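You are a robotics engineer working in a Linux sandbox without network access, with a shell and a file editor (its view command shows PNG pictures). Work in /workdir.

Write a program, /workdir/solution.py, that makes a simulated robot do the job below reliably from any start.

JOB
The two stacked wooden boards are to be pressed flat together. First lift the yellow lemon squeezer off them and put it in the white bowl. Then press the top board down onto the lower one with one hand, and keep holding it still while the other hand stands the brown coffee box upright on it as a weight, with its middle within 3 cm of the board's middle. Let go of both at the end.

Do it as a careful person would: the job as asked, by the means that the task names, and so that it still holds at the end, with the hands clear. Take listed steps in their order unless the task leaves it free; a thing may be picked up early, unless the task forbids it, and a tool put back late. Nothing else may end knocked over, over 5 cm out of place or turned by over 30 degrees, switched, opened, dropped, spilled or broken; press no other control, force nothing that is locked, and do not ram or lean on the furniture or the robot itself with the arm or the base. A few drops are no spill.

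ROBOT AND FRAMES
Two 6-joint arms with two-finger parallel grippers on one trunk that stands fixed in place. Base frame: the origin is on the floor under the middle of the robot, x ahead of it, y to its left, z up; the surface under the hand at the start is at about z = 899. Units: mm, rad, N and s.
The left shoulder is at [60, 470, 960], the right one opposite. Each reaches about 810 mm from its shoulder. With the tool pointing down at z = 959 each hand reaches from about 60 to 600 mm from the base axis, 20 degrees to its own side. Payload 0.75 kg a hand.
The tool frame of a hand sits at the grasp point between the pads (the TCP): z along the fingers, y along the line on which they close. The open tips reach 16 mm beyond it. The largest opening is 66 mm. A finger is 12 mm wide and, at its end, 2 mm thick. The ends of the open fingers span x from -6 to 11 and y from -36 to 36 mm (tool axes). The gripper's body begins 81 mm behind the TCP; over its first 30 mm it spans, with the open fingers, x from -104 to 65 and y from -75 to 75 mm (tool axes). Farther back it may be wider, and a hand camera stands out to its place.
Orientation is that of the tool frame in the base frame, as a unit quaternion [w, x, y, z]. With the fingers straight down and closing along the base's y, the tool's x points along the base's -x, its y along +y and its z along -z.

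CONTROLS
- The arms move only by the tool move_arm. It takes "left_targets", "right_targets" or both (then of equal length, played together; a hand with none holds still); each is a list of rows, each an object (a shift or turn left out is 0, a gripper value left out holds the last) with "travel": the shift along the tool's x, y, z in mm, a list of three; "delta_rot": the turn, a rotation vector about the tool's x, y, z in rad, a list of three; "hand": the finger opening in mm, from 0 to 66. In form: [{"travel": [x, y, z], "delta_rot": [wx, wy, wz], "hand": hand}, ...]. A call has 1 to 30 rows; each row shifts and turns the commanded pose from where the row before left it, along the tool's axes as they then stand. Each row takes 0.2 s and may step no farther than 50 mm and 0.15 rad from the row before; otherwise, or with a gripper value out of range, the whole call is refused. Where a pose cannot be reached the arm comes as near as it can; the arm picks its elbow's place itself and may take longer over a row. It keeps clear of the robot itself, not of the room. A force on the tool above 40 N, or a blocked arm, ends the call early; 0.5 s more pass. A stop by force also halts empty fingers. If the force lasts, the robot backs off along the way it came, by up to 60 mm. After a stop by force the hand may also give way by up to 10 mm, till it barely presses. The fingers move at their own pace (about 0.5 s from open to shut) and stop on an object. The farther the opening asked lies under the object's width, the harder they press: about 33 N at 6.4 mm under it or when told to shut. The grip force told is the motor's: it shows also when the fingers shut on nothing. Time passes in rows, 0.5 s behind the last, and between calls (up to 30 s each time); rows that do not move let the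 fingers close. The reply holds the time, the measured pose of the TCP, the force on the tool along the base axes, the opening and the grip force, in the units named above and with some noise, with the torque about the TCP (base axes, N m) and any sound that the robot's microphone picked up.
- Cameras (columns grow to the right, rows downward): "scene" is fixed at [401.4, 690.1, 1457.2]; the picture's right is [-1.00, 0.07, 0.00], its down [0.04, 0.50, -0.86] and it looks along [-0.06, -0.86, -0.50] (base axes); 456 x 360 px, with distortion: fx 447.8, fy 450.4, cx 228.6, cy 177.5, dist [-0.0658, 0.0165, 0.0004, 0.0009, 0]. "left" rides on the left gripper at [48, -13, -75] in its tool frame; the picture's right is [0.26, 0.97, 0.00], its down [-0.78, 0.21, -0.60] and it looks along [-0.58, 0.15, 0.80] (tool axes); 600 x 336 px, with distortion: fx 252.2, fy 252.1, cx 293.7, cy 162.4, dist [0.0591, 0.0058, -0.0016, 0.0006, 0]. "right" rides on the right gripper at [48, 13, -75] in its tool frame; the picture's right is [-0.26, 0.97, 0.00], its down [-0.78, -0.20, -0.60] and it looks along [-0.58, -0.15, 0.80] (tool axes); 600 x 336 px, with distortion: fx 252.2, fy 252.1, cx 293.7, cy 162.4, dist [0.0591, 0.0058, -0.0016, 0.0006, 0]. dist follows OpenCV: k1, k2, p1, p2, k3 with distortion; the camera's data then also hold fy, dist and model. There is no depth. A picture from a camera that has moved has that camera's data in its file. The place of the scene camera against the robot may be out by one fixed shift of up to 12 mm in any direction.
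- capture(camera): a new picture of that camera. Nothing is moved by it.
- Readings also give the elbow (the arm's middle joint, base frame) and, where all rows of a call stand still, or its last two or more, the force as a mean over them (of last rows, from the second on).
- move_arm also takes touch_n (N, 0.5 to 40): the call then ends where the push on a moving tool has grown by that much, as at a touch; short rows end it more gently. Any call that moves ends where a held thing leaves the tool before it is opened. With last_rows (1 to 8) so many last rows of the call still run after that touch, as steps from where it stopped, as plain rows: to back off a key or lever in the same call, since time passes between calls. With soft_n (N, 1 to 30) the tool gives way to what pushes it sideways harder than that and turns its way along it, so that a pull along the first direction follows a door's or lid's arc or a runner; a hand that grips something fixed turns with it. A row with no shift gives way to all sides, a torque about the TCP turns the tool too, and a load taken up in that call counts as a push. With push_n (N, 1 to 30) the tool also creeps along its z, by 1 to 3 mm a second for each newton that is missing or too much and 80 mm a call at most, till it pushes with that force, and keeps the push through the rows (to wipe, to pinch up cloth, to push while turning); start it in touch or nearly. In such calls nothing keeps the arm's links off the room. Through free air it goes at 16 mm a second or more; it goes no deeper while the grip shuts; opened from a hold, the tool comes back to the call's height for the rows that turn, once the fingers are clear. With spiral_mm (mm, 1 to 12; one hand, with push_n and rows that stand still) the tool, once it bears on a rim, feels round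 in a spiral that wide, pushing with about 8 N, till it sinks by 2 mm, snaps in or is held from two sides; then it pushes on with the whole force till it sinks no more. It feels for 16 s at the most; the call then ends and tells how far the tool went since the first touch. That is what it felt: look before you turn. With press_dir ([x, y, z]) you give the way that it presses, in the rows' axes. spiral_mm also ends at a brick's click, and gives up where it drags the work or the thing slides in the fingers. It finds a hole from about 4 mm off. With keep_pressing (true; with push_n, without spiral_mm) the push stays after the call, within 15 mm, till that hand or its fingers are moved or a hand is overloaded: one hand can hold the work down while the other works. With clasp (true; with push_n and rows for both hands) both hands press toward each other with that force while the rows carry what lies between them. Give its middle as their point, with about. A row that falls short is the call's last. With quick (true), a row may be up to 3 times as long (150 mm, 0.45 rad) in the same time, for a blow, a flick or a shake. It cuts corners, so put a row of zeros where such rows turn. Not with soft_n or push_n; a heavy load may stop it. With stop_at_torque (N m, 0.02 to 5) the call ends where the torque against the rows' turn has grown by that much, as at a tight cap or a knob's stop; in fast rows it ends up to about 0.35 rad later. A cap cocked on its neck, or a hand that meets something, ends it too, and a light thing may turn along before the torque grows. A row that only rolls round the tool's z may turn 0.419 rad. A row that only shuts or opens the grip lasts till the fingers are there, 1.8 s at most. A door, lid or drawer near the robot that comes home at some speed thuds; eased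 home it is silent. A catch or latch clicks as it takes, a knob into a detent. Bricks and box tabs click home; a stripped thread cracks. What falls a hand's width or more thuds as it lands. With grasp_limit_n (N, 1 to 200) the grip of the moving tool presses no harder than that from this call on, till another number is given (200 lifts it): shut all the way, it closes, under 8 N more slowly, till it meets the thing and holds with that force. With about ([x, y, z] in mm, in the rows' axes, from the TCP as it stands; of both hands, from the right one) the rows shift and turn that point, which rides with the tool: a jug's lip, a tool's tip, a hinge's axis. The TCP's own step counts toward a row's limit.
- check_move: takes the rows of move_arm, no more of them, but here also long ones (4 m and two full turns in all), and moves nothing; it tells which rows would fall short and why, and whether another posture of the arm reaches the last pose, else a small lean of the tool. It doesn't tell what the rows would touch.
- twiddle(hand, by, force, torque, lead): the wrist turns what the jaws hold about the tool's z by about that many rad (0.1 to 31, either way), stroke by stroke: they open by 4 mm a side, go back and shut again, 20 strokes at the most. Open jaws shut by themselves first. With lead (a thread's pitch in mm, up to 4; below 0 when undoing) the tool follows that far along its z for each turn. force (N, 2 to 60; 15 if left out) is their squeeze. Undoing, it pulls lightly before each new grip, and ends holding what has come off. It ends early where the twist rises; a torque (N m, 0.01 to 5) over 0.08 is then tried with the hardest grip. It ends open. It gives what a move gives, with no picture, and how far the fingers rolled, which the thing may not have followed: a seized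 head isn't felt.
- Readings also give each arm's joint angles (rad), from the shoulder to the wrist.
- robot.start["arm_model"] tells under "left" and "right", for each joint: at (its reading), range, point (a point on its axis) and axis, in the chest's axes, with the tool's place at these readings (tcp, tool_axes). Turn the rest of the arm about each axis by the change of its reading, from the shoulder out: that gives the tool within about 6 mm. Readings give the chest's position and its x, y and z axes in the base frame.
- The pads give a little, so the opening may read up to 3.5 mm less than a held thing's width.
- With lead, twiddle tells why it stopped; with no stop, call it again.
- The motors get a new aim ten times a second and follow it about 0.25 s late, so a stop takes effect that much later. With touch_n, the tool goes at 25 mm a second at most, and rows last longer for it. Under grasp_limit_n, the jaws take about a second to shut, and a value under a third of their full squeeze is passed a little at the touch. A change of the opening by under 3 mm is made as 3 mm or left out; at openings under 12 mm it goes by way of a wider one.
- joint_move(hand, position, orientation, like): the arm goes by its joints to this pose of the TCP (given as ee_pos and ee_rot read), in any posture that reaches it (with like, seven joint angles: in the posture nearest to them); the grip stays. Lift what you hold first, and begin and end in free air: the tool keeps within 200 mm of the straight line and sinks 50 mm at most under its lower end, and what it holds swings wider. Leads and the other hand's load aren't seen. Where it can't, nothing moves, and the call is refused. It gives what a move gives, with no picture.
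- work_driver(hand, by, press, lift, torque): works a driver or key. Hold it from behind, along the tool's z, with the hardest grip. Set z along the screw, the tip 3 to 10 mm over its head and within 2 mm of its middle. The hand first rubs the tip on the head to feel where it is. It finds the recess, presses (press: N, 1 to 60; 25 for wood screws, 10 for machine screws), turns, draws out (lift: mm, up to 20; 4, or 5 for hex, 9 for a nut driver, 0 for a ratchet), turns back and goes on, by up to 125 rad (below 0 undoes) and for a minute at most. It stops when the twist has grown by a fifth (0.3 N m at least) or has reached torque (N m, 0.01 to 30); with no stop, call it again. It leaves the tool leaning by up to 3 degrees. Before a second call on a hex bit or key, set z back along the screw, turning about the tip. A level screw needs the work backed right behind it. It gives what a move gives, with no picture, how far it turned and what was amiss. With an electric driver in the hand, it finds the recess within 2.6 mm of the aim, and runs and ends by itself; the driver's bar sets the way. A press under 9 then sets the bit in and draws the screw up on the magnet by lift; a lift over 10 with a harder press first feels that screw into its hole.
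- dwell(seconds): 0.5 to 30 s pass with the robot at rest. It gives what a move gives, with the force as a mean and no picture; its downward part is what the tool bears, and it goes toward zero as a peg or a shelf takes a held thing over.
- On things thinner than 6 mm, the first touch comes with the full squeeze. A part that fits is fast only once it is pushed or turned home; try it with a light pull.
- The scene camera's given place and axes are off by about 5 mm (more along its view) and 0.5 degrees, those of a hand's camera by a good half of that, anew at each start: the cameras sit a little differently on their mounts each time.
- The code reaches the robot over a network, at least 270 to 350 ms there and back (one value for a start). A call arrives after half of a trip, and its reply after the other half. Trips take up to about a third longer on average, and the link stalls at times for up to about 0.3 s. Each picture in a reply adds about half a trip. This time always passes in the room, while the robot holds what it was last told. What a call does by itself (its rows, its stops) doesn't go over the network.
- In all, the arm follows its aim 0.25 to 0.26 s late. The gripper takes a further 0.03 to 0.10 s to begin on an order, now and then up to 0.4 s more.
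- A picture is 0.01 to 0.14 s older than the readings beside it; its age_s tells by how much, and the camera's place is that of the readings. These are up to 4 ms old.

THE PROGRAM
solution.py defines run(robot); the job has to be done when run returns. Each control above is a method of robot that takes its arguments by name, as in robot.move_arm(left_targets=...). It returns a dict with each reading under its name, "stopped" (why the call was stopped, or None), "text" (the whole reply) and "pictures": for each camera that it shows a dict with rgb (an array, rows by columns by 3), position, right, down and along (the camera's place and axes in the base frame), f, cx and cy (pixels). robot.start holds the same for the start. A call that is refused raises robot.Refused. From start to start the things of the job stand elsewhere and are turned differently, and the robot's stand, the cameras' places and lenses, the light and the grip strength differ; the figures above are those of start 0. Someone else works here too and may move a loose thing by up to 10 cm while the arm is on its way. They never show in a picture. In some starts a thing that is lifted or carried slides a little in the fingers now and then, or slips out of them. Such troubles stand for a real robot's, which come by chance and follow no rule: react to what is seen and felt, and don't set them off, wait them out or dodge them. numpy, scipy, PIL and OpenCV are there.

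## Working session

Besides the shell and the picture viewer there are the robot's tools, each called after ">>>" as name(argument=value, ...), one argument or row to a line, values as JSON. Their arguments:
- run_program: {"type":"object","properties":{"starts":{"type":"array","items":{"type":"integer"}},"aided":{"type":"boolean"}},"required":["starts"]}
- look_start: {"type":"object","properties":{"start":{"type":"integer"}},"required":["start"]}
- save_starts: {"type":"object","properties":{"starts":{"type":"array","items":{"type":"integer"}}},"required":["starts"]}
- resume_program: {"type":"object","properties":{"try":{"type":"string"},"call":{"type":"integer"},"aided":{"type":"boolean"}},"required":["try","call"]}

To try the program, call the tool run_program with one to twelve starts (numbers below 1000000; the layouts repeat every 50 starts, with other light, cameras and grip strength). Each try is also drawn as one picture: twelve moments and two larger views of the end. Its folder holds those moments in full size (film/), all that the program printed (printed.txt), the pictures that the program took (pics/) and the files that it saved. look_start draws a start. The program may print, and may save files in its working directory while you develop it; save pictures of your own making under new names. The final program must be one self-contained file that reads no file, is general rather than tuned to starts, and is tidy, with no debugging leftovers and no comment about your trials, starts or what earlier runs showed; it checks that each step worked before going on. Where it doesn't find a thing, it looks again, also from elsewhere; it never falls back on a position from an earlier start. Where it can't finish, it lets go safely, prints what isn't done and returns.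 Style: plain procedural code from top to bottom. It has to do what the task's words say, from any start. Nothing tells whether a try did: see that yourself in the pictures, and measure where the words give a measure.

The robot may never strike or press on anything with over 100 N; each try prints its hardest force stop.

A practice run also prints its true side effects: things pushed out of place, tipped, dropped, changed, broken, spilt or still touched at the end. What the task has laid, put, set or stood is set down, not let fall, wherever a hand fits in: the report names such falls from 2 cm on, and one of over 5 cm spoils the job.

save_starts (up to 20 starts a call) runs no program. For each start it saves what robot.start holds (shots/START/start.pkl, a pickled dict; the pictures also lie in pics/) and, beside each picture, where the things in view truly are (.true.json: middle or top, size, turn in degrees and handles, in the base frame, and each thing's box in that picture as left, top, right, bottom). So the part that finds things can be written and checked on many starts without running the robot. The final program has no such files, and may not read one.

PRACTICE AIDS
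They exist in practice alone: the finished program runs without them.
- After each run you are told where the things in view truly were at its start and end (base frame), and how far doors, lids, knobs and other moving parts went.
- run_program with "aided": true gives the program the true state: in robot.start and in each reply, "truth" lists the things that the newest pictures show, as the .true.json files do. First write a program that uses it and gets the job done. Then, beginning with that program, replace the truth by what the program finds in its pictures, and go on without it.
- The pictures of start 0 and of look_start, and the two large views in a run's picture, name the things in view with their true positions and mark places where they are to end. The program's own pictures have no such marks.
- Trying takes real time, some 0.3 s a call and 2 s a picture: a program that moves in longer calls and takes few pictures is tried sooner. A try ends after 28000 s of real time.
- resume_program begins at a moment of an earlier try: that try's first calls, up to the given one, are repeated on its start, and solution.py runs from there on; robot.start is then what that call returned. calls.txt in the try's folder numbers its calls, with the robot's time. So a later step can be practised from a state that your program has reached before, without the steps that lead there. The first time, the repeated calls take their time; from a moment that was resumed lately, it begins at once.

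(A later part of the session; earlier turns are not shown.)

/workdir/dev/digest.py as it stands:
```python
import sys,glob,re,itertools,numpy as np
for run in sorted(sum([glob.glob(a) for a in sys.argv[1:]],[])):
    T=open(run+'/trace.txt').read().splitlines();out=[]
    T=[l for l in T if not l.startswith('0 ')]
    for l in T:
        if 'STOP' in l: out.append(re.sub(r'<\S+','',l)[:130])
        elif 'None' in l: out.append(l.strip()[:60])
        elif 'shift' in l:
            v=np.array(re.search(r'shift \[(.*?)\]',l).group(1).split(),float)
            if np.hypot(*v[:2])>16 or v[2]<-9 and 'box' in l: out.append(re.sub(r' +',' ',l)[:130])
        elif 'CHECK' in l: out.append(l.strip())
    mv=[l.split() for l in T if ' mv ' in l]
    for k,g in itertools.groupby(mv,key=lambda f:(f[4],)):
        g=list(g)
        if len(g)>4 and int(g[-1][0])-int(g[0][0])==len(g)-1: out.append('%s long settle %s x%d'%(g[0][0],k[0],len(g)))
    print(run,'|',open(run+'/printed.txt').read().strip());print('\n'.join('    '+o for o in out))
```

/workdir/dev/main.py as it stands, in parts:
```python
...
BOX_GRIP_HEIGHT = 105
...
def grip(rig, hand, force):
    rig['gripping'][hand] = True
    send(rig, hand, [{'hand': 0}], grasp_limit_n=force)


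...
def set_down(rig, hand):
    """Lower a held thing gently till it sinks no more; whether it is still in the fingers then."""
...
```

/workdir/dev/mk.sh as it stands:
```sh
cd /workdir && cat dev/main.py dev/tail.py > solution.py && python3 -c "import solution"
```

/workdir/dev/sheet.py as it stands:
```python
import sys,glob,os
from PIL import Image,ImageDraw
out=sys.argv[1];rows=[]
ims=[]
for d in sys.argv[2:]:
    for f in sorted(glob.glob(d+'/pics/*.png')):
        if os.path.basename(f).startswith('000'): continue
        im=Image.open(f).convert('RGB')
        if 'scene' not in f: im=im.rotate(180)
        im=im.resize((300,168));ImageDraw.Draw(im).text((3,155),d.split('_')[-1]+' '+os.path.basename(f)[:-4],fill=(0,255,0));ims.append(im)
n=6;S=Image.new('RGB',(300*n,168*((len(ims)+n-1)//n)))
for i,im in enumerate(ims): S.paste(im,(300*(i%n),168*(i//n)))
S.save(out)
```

```bash
cd /workdir && grep -n -B14 -A14 STOP runs/031_start59/trace.txt | cut -c1-200
```

```text
65-41 cap left close_in:472<take_box:618 squeezer[507, -202, 925] t0 box[564, 205, 970] t0
66-41     follow box at [567 201 891] yaw 94 lean [ 1.7 -0.5] seen 0.43 score 0.51 shift [-2.7 -1.5  1.6] err [ 3 -4 -9]
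67-42   mv l t83 close_in:471<take_box:618 [567, 244, 1043] F[7, 0, 6] w65.9   
68-43   mv l t84 close_in:471<take_box:618 [564, 244, 1034] F[8, 0, 7] w65.9   
69-44 cap left close_in:472<take_box:618 squeezer[507, -202, 925] t0 box[564, 205, 970] t0
70-44     follow box at [565 200 892] yaw 95 lean [ 2.3 -0.7] seen 0.45 score 0.61 shift [-1.5 -1.1  1.2] err [ 1 -5 -8]
71-45   mv l t87 close_in:481<take_box:618 [565, 200, 1001] F[1, 0, 4] w65.9   
72-46   mv l t88 close_in:481<take_box:618 [564, 198, 997] F[5, -2, 6] w65.9   
73-     PEEK before grip [([564.0, 205.0, 970.0], 90.0, 0)]
74-47   mv l t90 take_box:619<stand_box_on_board:673 [564, 198, 996] F[-15, 4, -1] w48.7   
75-48   mv l t92 lower_onto_board:642<stand_box_on_board:675 [565, 199, 1058] F[-29, 7, -11] w48.7   
76-49 cap left box_hang:630<lower_onto_board:644 squeezer[507, -202, 925] t0 box[564, 201, 979] t1
77-49     follow box at [565 193 902] yaw -85 lean [ 2.2 -0.5] seen 0.23 score 0.31 shift [  0.2  -6.8 -51. ] err [ 1 -8 -6]
78-50   mv l t96 rise:423<lower_onto_board:646 [565, 200, 1123] F[-31, 8, -18] w48.5   
79:51   mv l t97 lower_onto_board:642<stand_box_on_board:675 [564, 176, 1101] F[-30, 10, -16] w48.5  STOP stopped in row 4 (left hand): the force on the tool passed its limit at 40 N (the readings 
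80:52   mv l t99 lower_onto_board:642<stand_box_on_board:675 [563, 163, 1084] F[-32, 10, -15] w48.5  STOP stopped in row 4 (left hand): the force on the tool passed its limit at 40 N (the readings 
81-53   mv l t101 lower_onto_board:642<stand_box_on_board:675 [547, 125, 1097] F[34, -14, 9] w48.5   
82-54   mv l t102 lower_onto_board:642<stand_box_on_board:675 [541, 126, 1116] F[28, -12, 7] w48.5   
83-55 cap left box_hang:630<lower_onto_board:644 squeezer[507, -202, 925] t0 box[541, 131, 1034] t1
84-55     follow box at [541 120 961] yaw -79 lean [ 1.4 -1.2] seen 0.22 score 0.42 shift [-0.  -6.1  1.1] err [  0 -11  -2]
85-56   mv l t105 lower_onto_board:642<stand_box_on_board:675 [514, 57, 1127] F[-15, 10, -14] w48.5   
86-57 cap left box_hang:630<lower_onto_board:644 squeezer[507, -202, 925] t0 box[517, 63, 1043] t2
87-57     follow box at [515  51 973] yaw -72 lean [ 1.6 -1.9] seen 0.22 score 0.42 shift [ 0.9 -6.2  1.6] err [ -2 -12   2]
88-58   mv l t108 lower_onto_board:642<stand_box_on_board:675 [494, -5, 1132] F[-25, 23, -19] w48.5   
89-59   mv l t109 lower_onto_board:642<stand_box_on_board:675 [497, -6, 1123] F[0, 0, 2] w48.5   
90-60 cap left box_hang:630<lower_onto_board:644 squeezer[507, -202, 925] t0 box[500, 2, 1035] t3
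91-60     follow box at [499 -13 967] yaw -66 lean [ 1.4 -1.2] seen 0.22 score 0.43 shift [ 1.7 -6.1 -0.2] err [ -1 -15   4]
92-61   mv r t114 lower_onto_board:648<stand_box_on_board:675 [416, -64, 936] F[2, 6, 20] w0.0 push  
93-62   mv l t116 lower_onto_board:649<stand_box_on_board:675 [500, -8, 1084] F[22, -19, 14] w48.5   
94-63   mv l t117 lower_onto_board:649<stand_box_on_board:675 [500, -7, 1084] F[23, -21, 11] w48.7   
```

```bash
cd /workdir && export OMP_NUM_THREADS=1 OPENBLAS_NUM_THREADS=1 && python3 dev/sheet.py /tmp/s59.png runs/031_start59; sed -n 94,115p runs/031_start59/trace.txt | cut -c1-170; cat dev/slides.py | head -30; python3 dev/slides.py 2>&1 | tail -50 | cut -c1-200
```

```text
63   mv l t117 lower_onto_board:649<stand_box_on_board:675 [500, -7, 1084] F[23, -21, 11] w48.7   
64   mv l t118 lower_onto_board:649<stand_box_on_board:675 [499, -6, 1083] F[22, -19, 8] w48.7   
65   mv l t119 lower_onto_board:649<stand_box_on_board:675 [498, -5, 1083] F[13, -12, -2] w48.7   
66   mv l t120 lower_onto_board:649<stand_box_on_board:675 [497, -6, 1084] F[-3, 3, -13] w48.5   
67   mv l t124 set_down:414<lower_onto_board:650 [496, -6, 1082] F[22, -20, 11] w48.5 push  
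68   mv l t125 stand_box_on_board:677 [497, -6, 1078] F[23, -20, 10] w65.5   
     PEEK before back_off [([499.0, -1.0, 994.0], 111.0, 0)]
69   mv l t128 back_off:428<stand_box_on_board:678 [464, 65, 1156] F[19, -17, 10] w65.5   
70   mv l t130 box_on_middle:656<stand_box_on_board:679 [414, 148, 1147] F[6, -5, -4] w65.5   
71 cap left box_on_middle:657<stand_box_on_board:679 squeezer[507, -202, 925] t0 box[499, -1, 994] t0
71     follow board at [503  -1 901] yaw 184 lean [ 1. -3.] seen 0.78 score 0.83 shift [0.1 0.6 1. ] err [10 -4  1]
     CHECK measured [ 7. -5.] true [ 6. -4.]
72   mv r t133 ease_off_board:575<let_go:689 [419, -58, 960] F[-5, -8, -6] w0.0   
73   mv r t135 rise:423<ease_off_board:576 [420, -58, 1001] F[-1, 0, -9] w0.0   
     PEEK before back_off [([507.0, -202.0, 925.0], 71.0, 0)]
74   mv r t138 back_off:428<let_go:692 [350, -72, 1084] F[2, 0, -10] w0.0   
import sys,glob,pickle,numpy as np
for run in sorted(sum([glob.glob(a) for a in sys.argv[1:]],[])):
    L=pickle.load(open(run+'/log.pkl','rb'));o=[];zs=[]
    for w,r in L[1:]:
        if not w.startswith('cap'):
            now=r
            if 'lower_onto_board' in w and 'set_down' not in w: zs.append(r['left_ee_pos'][2])
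        elif 'box_hang' in w:
            t=[t for t in r.get('truth',[]) if 'coffee' in t['name']]
            if t: o.append('%3.0f/%3.0f/t%d'%(now['left_ee_pos'][2]-t[0]['foot_top_z'][0],t[0]['foot_top_z'][0]-924,t[0]['tilt']))
    if o: print(run[5:].ljust(13),' '.join(o),'| z',np.round(zs).astype(int).tolist())
```

View /tmp/s59.png

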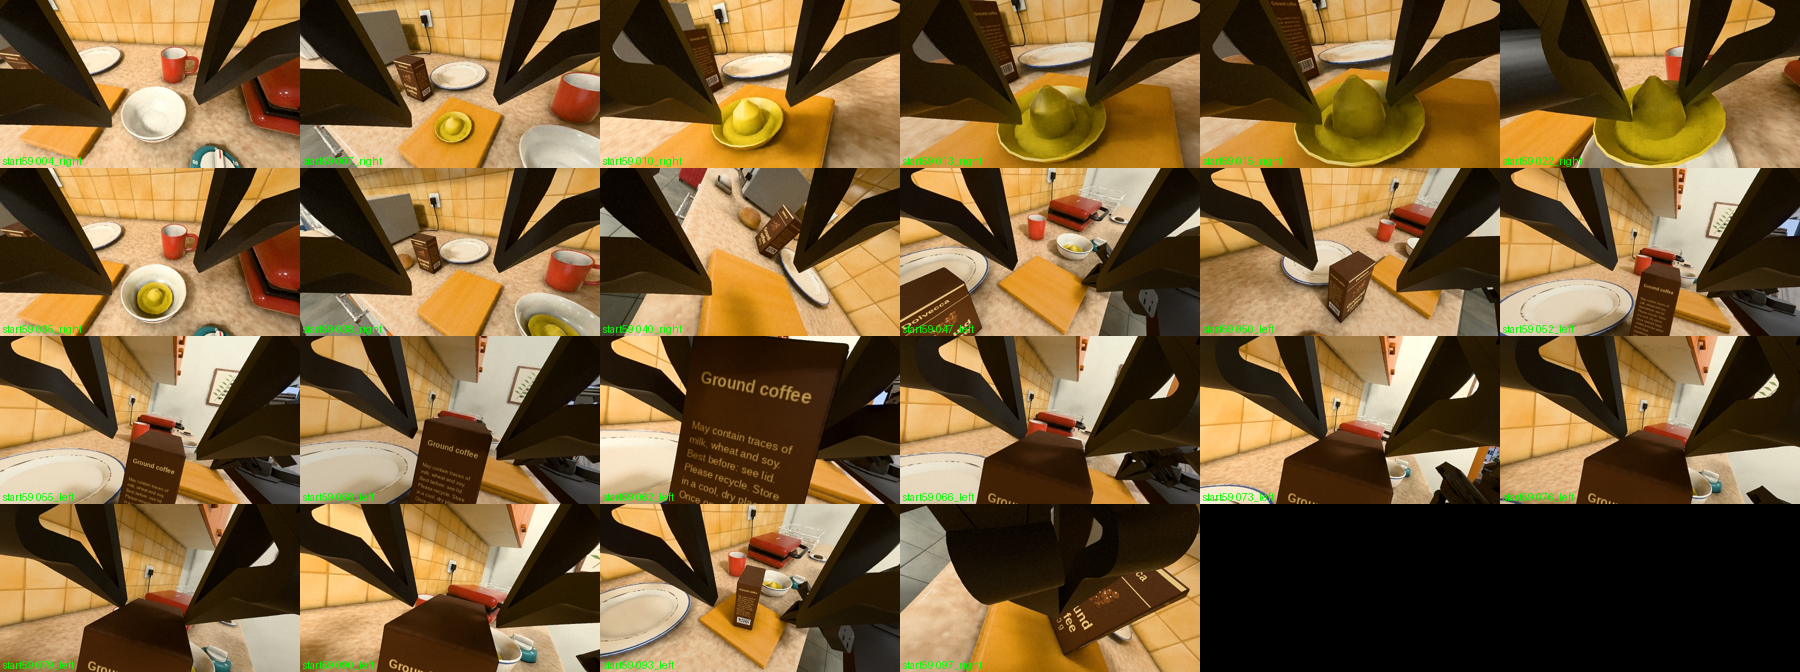

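```bash
cd /workdir && export OMP_NUM_THREADS=1 OPENBLAS_NUM_THREADS=1 && python3 dev/slides.py 'runs/01[0189]*' 'runs/020*' 'runs/031*' | cut -d'|' -f1; grep -n "def lower_onto_board" -A22 dev/main.py; grep -n "def stand_box_on_board" -A20 dev/main.py
```

```text
010_start11   101/ 27/t2 100/ 41/t1 103/ 32/t1 104/ 26/t2 
010_start12   104/ 24/t2 105/ 37/t2 106/ 33/t1 108/ 27/t2 
010_start13    99/ 33/t1  99/ 33/t1  99/ 33/t1  99/ 33/t1 101/ 25/t0 100/ 29/t0 102/ 24/t1 100/ 32/t0 
010_start14    94/ 37/t1  95/ 45/t1  96/ 46/t2  95/ 36/t0 
010_start15   104/ 27/t0 105/ 40/t2 104/ 25/t0 104/ 31/t0 
010_start16   111/ 11/t1 111/ 23/t1 111/ 21/t2 109/ 21/t2 
010_start17   103/ 21/t1 104/ 28/t1 103/ 25/t1 103/ 27/t1 
010_start18    97/ 26/t2  95/ 41/t0  96/ 34/t2  96/ 34/t2  95/ 30/t1  95/ 30/t1  96/ 23/t1  96/ 23/t1 
010_start19   102/ 32/t0 103/ 31/t0 104/ 30/t0 105/ 27/t1 
010_start6    103/ 33/t1 104/ 32/t1 105/ 31/t2 107/ 27/t2 
011_start50   108/ 25/t2 110/ 35/t3 109/ 24/t2 108/ 27/t2 
011_start52   108/ 11/t3 106/ 34/t1 106/ 26/t1 105/ 27/t2 
011_start55   100/ 28/t1 101/ 31/t1  99/ 30/t1  99/ 32/t1 
011_start57   113/ 19/t1 114/ 27/t1 113/ 21/t0 113/ 25/t1 
011_start58   105/ 25/t1 105/ 32/t1 105/ 31/t1 105/ 39/t1 
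011_start59    97/ 28/t2 101/ 36/t2 103/ 34/t3 106/ 30/t4 
011_start63   100/ 32/t1 101/ 32/t1 100/ 32/t1 101/ 30/t1 
011_start68    93/ 32/t1  93/ 44/t0  93/ 42/t1  94/ 32/t2 
018_start100  106/ 28/t2 107/ 38/t4 106/ 28/t2 107/ 28/t2 
018_start109   97/ 30/t2 101/ 35/t2 102/ 39/t3 110/ 26/t3 
018_start110  117/ 21/t0 119/ 17/t1 120/ 19/t1 120/ 16/t2 
018_start111  100/ 31/t1 108/ 35/t2 110/ 30/t3 109/ 28/t1 
018_start166  112/  9/t1 111/ 22/t1 112/ 22/t2 111/ 20/t2 
018_start214  112/ 20/t0 112/ 41/t1 113/ 38/t1 113/ 32/t1 
018_start256  111/ 24/t2 112/ 28/t1 113/ 29/t1 113/ 28/t1 
018_start3    128/  4/t1 128/ 30/t1 128/ 31/t2 128/ 34/t2 
019_start153   99/ 42/t0 101/ 44/t1 100/ 36/t1  99/ 43/t0 
019_start156  101/ 41/t1 102/ 43/t1 104/ 39/t2 105/ 40/t2 
019_start161  103/ 37/t2 103/ 49/t1 104/ 43/t1 106/ 36/t2 
019_start164  108/ 30/t2 
019_start216  110/ 21/t1 108/ 29/t1 109/ 33/t2 108/ 28/t2 
020_start301  100/ 38/t0 100/ 38/t0 100/ 39/t1 100/ 37/t1 
020_start305   98/ 38/t0  98/ 43/t1  98/ 43/t1  97/ 37/t0 
020_start307  111/ 35/t0 113/ 38/t1 111/ 30/t1 112/ 33/t1 
020_start312  106/ 30/t1 108/ 29/t1 109/ 35/t1 110/ 31/t2 
020_start317  103/ 35/t0 103/ 36/t1 103/ 35/t1 103/ 34/t1 
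020_start318   95/ 39/t2  94/ 49/t1  97/ 43/t2  96/ 40/t2 
031_start109   98/ 33/t2 102/ 40/t2 104/ 50/t3 113/ 40/t1 
031_start110  118/ 24/t1 119/ 25/t1 118/ 25/t1 120/ 26/t2 
031_start120   95/ 43/t2  95/ 45/t1  97/ 39/t3  96/ 42/t4 
031_start156  102/ 42/t1 104/ 41/t1 105/ 37/t1 107/ 37/t2 
031_start20    95/ 44/t1  95/ 42/t1  94/ 43/t2  95/ 45/t2 
031_start59   150/-16/t1 153/ 39/t1 156/ 47/t2 160/ 39/t3 
031_start70    96/ 42/t1  96/ 43/t2  94/ 43/t1  94/ 43/t1 
031_start71   104/ 39/t1 107/ 49/t1 106/ 38/t1 107/ 35/t1 
634:def lower_onto_board(rig, board, heading, tilt):
635-    """Carry the held box over the middle of the pressed board and stand it there."""
636-    middle, hang = np.r_[crossing(board, rig['pressed'])[:2], board['at'][2] + BOARDS_HEIGHT], BOX_GRIP_HEIGHT
637-    last_heading, _ = easiest('left', middle + (hang + 38) * UP, [(turned, tilt) for turned in range(-90, -50, 2)])
638-    start = tool_pose(rig, 'left')[0]
639-    for share in (0, 0.35, 0.7, 1):
640-        axes = pointing(heading + share * (last_heading - heading), tilt)
641-        place = (start + share * (middle - start))[:2]
642-        if not carry(rig, 'left', np.r_[place, middle[2] + hang + 38], axes, 4 if share == 1 else 12, 12, step=12):
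643-            return False
644-        hang, before = box_hang(rig, hang), hang
645-        if hang > before + 8 and share < 1:
646-            rise(rig, 'left', middle[2] + hang + 43)
647-    if not rig['pressing']:
648-        bear_on_board(rig)
649-    settle(rig, 'left', middle + (hang + 10) * UP, axes, 4, 6, step=8)
650-    return set_down(rig, 'left') and rig['pressing']
651-
652-
653-def box_on_middle(rig, board):
654-    """Whether a new look shows the box, just let go, standing upright near the middle of the board."""
655-    yaw = yaw_of(rig, 'left')
656-    aim_camera(rig, 'left', board['at'] + BOARDS_HEIGHT * UP, 370)
665:def stand_box_on_board(rig):
666-    board = seek(rig, 'left', 'board')
667-    if not board or (apart(board['at'], rig['pressed']['at']) > 50 and not press_board(rig)):
668-        return False
669-    for _ in range(6):
670-        box = seek(rig, 'left', 'box')
671-        if not box:
672-            return False
673-        angles = take_box(rig, box)
674-        if angles:
675-            stood = lower_onto_board(rig, board, *angles)
676-            rig['places']['box'] = tool_pose(rig, 'left')[0]
677-            open_to(rig, 'left', 66)
678-            back_off(rig, 'left', 110)
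679-            if stood and box_on_middle(rig, board):
680-                return True
681-    return False
682-
683-
684-def let_go(rig):
685-    """Set down whatever is still held, and take both hands clear."""
```

```bash
cd /workdir && python3 - <<'E'
s=open('dev/main.py').read()
old='''    """Carry the held box over the middle of the pressed board and stand it there."""
'''
new='''    """Carry the held box over the middle of the pressed board and stand it there; whether that was done.

    A box that slides to the fingertips as it is lifted is put back instead, for a new grip.
    """
'''
assert old in s; s=s.replace(old,new)
old='''        if hang > before + 8 and share < 1:
'''
new='''        if share == 0 and hang > BOX_GRIP_HEIGHT + 30:
            set_down(rig, 'left')
            return False
        if hang > before + 8 and share < 1:
'''
assert old in s; s=s.replace(old,new)
open('dev/main.py','w').write(s)
E
cat > dev/fake3.py <<'E'

_bh=box_hang;_n=[0]
def box_hang(rig,hang):
    _n[0]+=1;h=_bh(rig,hang)
    return h+45 if _n[0]==1 else h
E
sh dev/mk.sh && cat dev/fake3.py >> solution.py && python3 -c "import solution" && echo built
```

```text
built
```

>>> run_program(
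  starts=[59,170,77],
  aided=true,
)

```text
start 59: the program ran to its end; ended at 198 s after 116 calls; force stops 0; side effects: none; picture: runs/032_start59/film.png
truly, at the start (base frame, mm): lemon squeezer middle [490.0, 0.0, 942.0], turned 90.0 degrees; cereal bowl middle [510.0, -200.0, 930.0], turned 90.0 degrees; wooden board middle [490.0, 0.0, 918.0], turned 180.0 degrees; ground coffee box middle [564.0, 205.0, 970.0], turned 90.0 degrees; wooden board middle [490.0, 0.0, 906.0], turned 180.0 degrees; kitchen timer dial middle [438.0, -330.0, 932.0], turned to 0.0 degrees (shut 0.0, open 327.0); kitchen timer middle [438.0, -330.0, 912.0], turned -90.0 degrees; bread roll middle [518.0, 330.0, 923.0]
truly, at the end (base frame, mm): lemon squeezer middle [508.0, -201.0, 925.0], turned 72.0 degrees; cereal bowl middle [508.0, -201.0, 930.0], turned 90.0 degrees; wooden board middle [491.0, 1.0, 918.0], turned 180.0 degrees; ground coffee box middle [498.0, 3.0, 994.0], turned 112.0 degrees; wooden board middle [491.0, 1.0, 906.0], turned -180.0 degrees; kitchen timer dial middle [438.0, -330.0, 932.0], turned to 0.0 degrees (shut 0.0, open 327.0); kitchen timer middle [438.0, -330.0, 912.0], turned -90.0 degrees; dinner plate middle [738.0, 150.0, 912.0], turned -93.0 degrees; red mug middle [700.0, -229.0, 946.0], turned -85.0 degrees; cloth drawer middle [562.0, 155.0, 737.0], slid to -0.0 (shut 0.0, open 408.0)
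truly, parts that move: kitchen timer dial turns from 0 (shut) to 327 (open) degrees: 0 at the start, 0 to 0 on the way, 0 at the end; dishwasher start button slides from 0 (shut) to 2 (open) mm: -0 at the start, -0 to -0 on the way, -0 at the end; sandwich press plate turns from 0 (shut) to 100 (open) degrees: -0 at the start, -0 to -0 on the way, -0 at the end; cloth drawer slides from 0 (shut) to 408 (open) mm: -0 at the start, -0 to -0 on the way, -0 at the end; mini oven timer dial turns from 0 (shut) to 270 (open) degrees: -0 at the start, -0 to -0 on the way, -0 at the end

start 170: the program ran to its end; ended at 174 s after 103 calls; force stops 0; side effects: none; picture: runs/032_start170/film.png
truly, at the start (base frame, mm): lemon squeezer middle [440.0, 0.0, 942.0], turned 90.0 degrees; cereal bowl middle [471.0, -183.0, 930.0], turned 73.0 degrees; wooden board middle [440.0, 0.0, 918.0], turned -180.0 degrees; ground coffee box middle [322.0, 177.0, 970.0], turned 90.0 degrees; wooden board middle [440.0, 0.0, 906.0], turned -180.0 degrees; kitchen timer dial middle [388.0, -330.0, 932.0], turned to 0.0 degrees (shut 0.0, open 327.0); kitchen timer middle [388.0, -330.0, 912.0], turned -90.0 degrees; bread roll middle [468.0, 330.0, 923.0]; red mug middle [650.0, -228.0, 946.0], turned -85.0 degrees
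truly, at the end (base frame, mm): lemon squeezer middle [470.0, -183.0, 925.0], turned 74.0 degrees; cereal bowl middle [471.0, -183.0, 930.0], turned 73.0 degrees; wooden board middle [441.0, 1.0, 918.0], turned -180.0 degrees; ground coffee box middle [439.0, -5.0, 994.0], turned 95.0 degrees; wooden board middle [441.0, 1.0, 906.0], turned -180.0 degrees; kitchen timer dial middle [388.0, -330.0, 932.0], turned to 0.0 degrees (shut 0.0, open 327.0); kitchen timer middle [388.0, -330.0, 912.0], turned -90.0 degrees; bread roll middle [468.0, 330.0, 923.0]; red mug middle [650.0, -228.0, 946.0], turned -85.0 degrees; dinner plate middle [688.0, 150.0, 912.0], turned -93.0 degrees
truly, parts that move: kitchen timer dial turns from 0 (shut) to 327 (open) degrees: 0 at the start, 0 to 0 on the way, 0 at the end; mini oven temperature dial turns from 0 (shut) to 270 (open) degrees: 0 at the start, 0 to 0 on the way, 0 at the end; mini oven timer dial turns from 0 (shut) to 270 (open) degrees: -0 at the start, -0 to -0 on the way, -0 at the end; dishwasher start button slides from 0 (shut) to 2 (open) mm: -0 at the start, -0 to -0 on the way, -0 at the end; sandwich press plate turns from 0 (shut) to 100 (open) degrees: -0 at the start, -0 to -0 on the way, -0 at the end; cloth drawer slides from 0 (shut) to 408 (open) mm: -0 at the start, -0 to -0 on the way, -0 at the end

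start 77: the program ran to its end; ended at 161 s after 100 calls; force stops 0; side effects: none; picture: runs/032_start77/film.png
truly, at the start (base frame, mm): lemon squeezer middle [440.0, 50.0, 942.0], turned 90.0 degrees; cereal bowl middle [511.0, -132.0, 930.0], turned -96.0 degrees; wooden board middle [440.0, 50.0, 918.0], turned -180.0 degrees; ground coffee box middle [516.0, 192.0, 970.0], turned 90.0 degrees; wooden board middle [440.0, 50.0, 906.0], turned -180.0 degrees; kitchen timer dial middle [388.0, -280.0, 932.0], turned to 0.0 degrees (shut 0.0, open 327.0); kitchen timer middle [388.0, -280.0, 912.0], turned -90.0 degrees; bread roll middle [468.0, 380.0, 923.0]; red mug middle [650.0, -178.0, 946.0], turned -85.0 degrees; egg middle [361.0, 560.0, 924.0], turned -121.0 degrees; cloth drawer middle [512.0, 205.0, 737.0], slid to -0.0 (shut 0.0, open 408.0); dinner plate middle [688.0, 200.0, 912.0], turned -93.0 degrees
truly, at the end (base frame, mm): lemon squeezer middle [511.0, -132.0, 925.0], turned 74.0 degrees; cereal bowl middle [511.0, -132.0, 930.0], turned -96.0 degrees; wooden board middle [442.0, 52.0, 918.0], turned -180.0 degrees; ground coffee box middle [438.0, 46.0, 994.0], turned 92.0 degrees; wooden board middle [441.0, 51.0, 906.0], turned -180.0 degrees; kitchen timer dial middle [388.0, -280.0, 932.0], turned to 0.0 degrees (shut 0.0, open 327.0); kitchen timer middle [388.0, -280.0, 912.0], turned -90.0 degrees; bread roll middle [468.0, 380.0, 923.0]; red mug middle [650.0, -178.0, 946.0], turned -85.0 degrees; dinner plate middle [688.0, 200.0, 912.0], turned -93.0 degrees
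truly, parts that move: kitchen timer dial turns from 0 (shut) to 327 (open) degrees: 0 at the start, 0 to 0 on the way, 0 at the end; cloth drawer slides from 0 (shut) to 408 (open) mm: -0 at the start, -0 to -0 on the way, -0 at the end; sandwich press plate turns from 0 (shut) to 100 (open) degrees: -0 at the start, -0 to -0 on the way, -0 at the end; mini oven timer dial turns from 0 (shut) to 270 (open) degrees: -0 at the start, -0 to -0 on the way, -0 at the end
```

```bash
cd /workdir && export OMP_NUM_THREADS=1 OPENBLAS_NUM_THREADS=1 && python3 dev/digest.py 'runs/032*' | cut -c1-200; for d in runs/032*; do echo $d; grep -E "PEEK|set_down:.*lower_onto" $d/trace.txt | cut -c1-140; done; python3 dev/boxstat.py 'runs/032*' | sed 's/ tilt 4[456]//g' | cut -c1-420
```

```text
runs/032_start170 | 
    CHECK measured [-3. -8.] true [-2. -6.]
    53 long settle set_down:414<lower_onto_board:649 x5
runs/032_start59 | 
    70 follow box at [569 198 913] yaw -82 lean [-0.4 -1.7] seen 0.24 score 0.30 shift [ 0.8 -2.2 -41.2] err [ 1 -8 -4]
    CHECK measured [ 5. -0.] true [7. 2.]
runs/032_start77 | 
    CHECK measured [-1. -4.] true [-4. -6.]
runs/032_start170
     PEEK before grip [([440.0, 0.0, 942.0], 90.0, 0)]
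     PEEK before grip [([322.0, 177.0, 970.0], 90.0, 0)]
53   mv l t94 set_down:414<lower_onto_board:649 [313, 178, 1047] F[5, -2, 3] w49.9 push  
54   mv l t98 set_down:414<lower_onto_board:649 [312, 178, 1024] F[1, 1, 5] w49.9 push  
55   mv l t102 set_down:414<lower_onto_board:649 [312, 177, 1006] F[1, 2, 5] w49.9 push  
56   mv l t105 set_down:414<lower_onto_board:649 [312, 176, 999] F[2, 1, 5] w49.9 push  
57   mv l t109 set_down:414<lower_onto_board:649 [312, 176, 999] F[1, 1, 8] w49.5 push  
     PEEK before back_off [([319.0, 174.0, 970.0], 89.0, 0)]
     PEEK before grip [([319.0, 174.0, 970.0], 89.0, 0)]
88   mv l t154 set_down:414<lower_onto_board:656 [437, -3, 1018] F[-3, 1, 1] w49.9 push  
89   mv l t158 set_down:414<lower_onto_board:656 [437, -4, 1018] F[-7, 5, 0] w49.9 push  
     PEEK before back_off [([439.0, -5.0, 994.0], 95.0, 0)]
     PEEK before back_off [([470.0, -183.0, 925.0], 74.0, 0)]
runs/032_start59
     PEEK before grip [([491.0, 1.0, 942.0], 90.0, 0)]
     PEEK before grip [([564.0, 205.0, 970.0], 90.0, 0)]
52   mv l t97 set_down:414<lower_onto_board:649 [566, 199, 1015] F[11, -2, 4] w48.7 push  
53   mv l t101 set_down:414<lower_onto_board:649 [567, 198, 998] F[6, 1, 6] w48.7 push  
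54   mv l t105 set_down:414<lower_onto_board:649 [567, 198, 998] F[7, 0, 8] w48.7 push  
     PEEK before back_off [([567.0, 206.0, 970.0], 91.0, 0)]
     PEEK before grip [([567.0, 206.0, 970.0], 91.0, 0)]
71   mv l t134 set_down:414<lower_onto_board:649 [570, 199, 1044] F[22, -3, 15] w48.7 push  
72   mv l t138 set_down:414<lower_onto_board:649 [570, 199, 1044] F[10, -1, 10] w48.7 push  
     PEEK before back_off [([567.0, 202.0, 970.0], 91.0, 0)]
     PEEK before grip [([567.0, 202.0, 970.0], 91.0, 0)]
99   mv l t180 set_down:414<lower_onto_board:656 [500, -8, 1034] F[10, -9, 9] w48.7 push  
     PEEK before back_off [([498.0, 3.0, 994.0], 112.0, 0)]
     PEEK before back_off [([508.0, -201.0, 925.0], 72.0, 0)]
runs/032_start77
     PEEK before grip [([439.0, 48.0, 942.0], 88.0, 0)]
     PEEK before grip [([516.0, 192.0, 970.0], 90.0, 0)]
56   mv l t92 set_down:414<lower_onto_board:649 [517, 190, 1025] F[14, -4, 3] w48.9 push  
57   mv l t96 set_down:414<lower_onto_board:649 [516, 189, 1003] F[6, 0, 10] w48.9 push  
58   mv l t99 set_down:414<lower_onto_board:649 [517, 189, 1003] F[2, 0, 6] w48.9 push  
     PEEK before back_off [([520.0, 190.0, 970.0], 91.0, 0)]
     PEEK before grip [([520.0, 190.0, 970.0], 91.0, 0)]
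84   mv l t140 set_down:414<lower_onto_board:656 [438, 49, 1024] F[10, -7, 11] w48.6 push  
85   mv l t144 set_down:414<lower_onto_board:656 [438, 49, 1024] F[12, -8, 15] w48.6 push  
     PEEK before back_off [([438.0, 46.0, 994.0], 92.0, 0)]
     PEEK before back_off [([511.0, -132.0, 925.0], 74.0, 0)]
032_start170 | seek dyaw -7 [tip lat +6.5 along -98 up 23 skew +4] [tip lat -8.4 along -51 up 11 skew +2] [tip lat -2.7 along -46 up 12 skew +2] [tip lat -2.2 along -31 up -4 skew +4] | seek dyaw -6 [tip lat +11.1 along -90 up 17 skew +3] [tip lat -0.3 along -94 up 3 skew +1] [tip lat -8.3 along -47 up 14 skew +3] [tip lat -2.0 along -48 up 18 skew +2] [tip lat -2.3 along -31 up -5 skew +2]
032_start59 | seek dyaw +4 [tip lat +2.9 along -94 up 24 skew +0] [tip lat +4.0 along -50 up 12 skew -1] [tip lat +4.9 along -32 up -3 skew +0] [tip lat +2.5 along -32 up -10 skew -1] | seek dyaw +4 [tip lat +3.5 along -94 up 24 skew +1] [tip lat +1.8 along -51 up 11 skew -1] [tip lat +3.9 along -31 up -3 skew -1] | seek dyaw +4 [tip lat +3.3 along -93 up 21 skew -0] [tip lat +3.4 along -53 up 13 skew -1] [tip lat +2
032_start77 | seek dyaw -0 [tip lat +11.4 along -88 up 11 skew -1] [tip lat +0.5 along -50 up 13 skew +1] [tip lat -1.0 along -31 up -7 skew +1] | seek dyaw -0 [tip lat +2.9 along -94 up 16 skew +1] [tip lat -1.6 along -47 up 11 skew +1] [tip lat +1.4 along -29 up 2 skew +0]
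```

```bash
cd /workdir && cp dev/main.py solution.py && python3 -c "import solution; print('ok')" && diff dev/main_v3.py solution.py; md5sum solution.py
```

```text
ok
464,465c464,465
< def close_in(rig, hand, name, fit, height, axes, far, near, play):
<     """Bring the open fingers round a thing, measuring it anew from two stand-offs; False if it has moved."""
---
> def close_in(rig, hand, name, fit, height, axes, stand_offs, play):
>     """Bring the open fingers round a thing, centring them on it anew at each stand-off; False if it has moved."""
467c467,468
<     for stand_off, within, height_within, shift in ((far, 8, 15, 15), (near, 3, 6, 5)):
---
>     for stage, stand_off in enumerate(stand_offs):
>         within, shift = (3, 5) if stage else (8, 15)
470c471
<             settle(rig, hand, aimed + height * UP + stand_off, axes, within, height_within)
---
>             settle(rig, hand, aimed + height * UP + stand_off, axes, within, 2 * within)
477c478,479
<             if apart(fit['at'], aimed) < shift + 3:
---
>             aside = (tool_pose(rig, hand)[0] - stand_off - fit['at']) @ axes[:, 1]
>             if abs(aside) < 0.8 * shift and apart(fit['at'], aimed) < shift + 3:
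491,492c493,494
<     far, near = axes @ [22, 0, -62], 18 * UP - axes @ [-6, 0, 8] * LEVEL
<     if close_in(rig, 'right', 'squeezer', squeezer, SQUEEZER_GRIP_HEIGHT, axes, far, near, 2):
---
>     stand_offs = axes @ [22, 0, -62], 18 * UP - axes @ [-6, 0, 8] * LEVEL
>     if close_in(rig, 'right', 'squeezer', squeezer, SQUEEZER_GRIP_HEIGHT, axes, stand_offs, 2):
614,615c616,618
<     far, near = axes @ [32, 0, -115], axes @ [0, 0, -60]
<     if close_in(rig, 'left', 'box', box, BOX_GRIP_HEIGHT, axes, far, near, 4):
---
>     # The open fingers leave little room, so their tips come beside the box only at the last stand-off.
>     stand_offs = axes @ [32, 0, -115], axes @ [0, 0, -84], axes @ [0, 0, -60]
>     if close_in(rig, 'left', 'box', box, BOX_GRIP_HEIGHT, axes, stand_offs, 4):
632c635,638
<     """Carry the held box over the middle of the pressed board and stand it there."""
---
>     """Carry the held box over the middle of the pressed board and stand it there; whether that was done.
> 
>     A box that slides to the fingertips as it is lifted is put back instead, for a new grip.
>     """
641a648,650
>         if share == 0 and hang > BOX_GRIP_HEIGHT + 30:
>             set_down(rig, 'left')
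>             return False
7b0c51fffc854be8c846aeb4f7a2c1d4  solution.py
```

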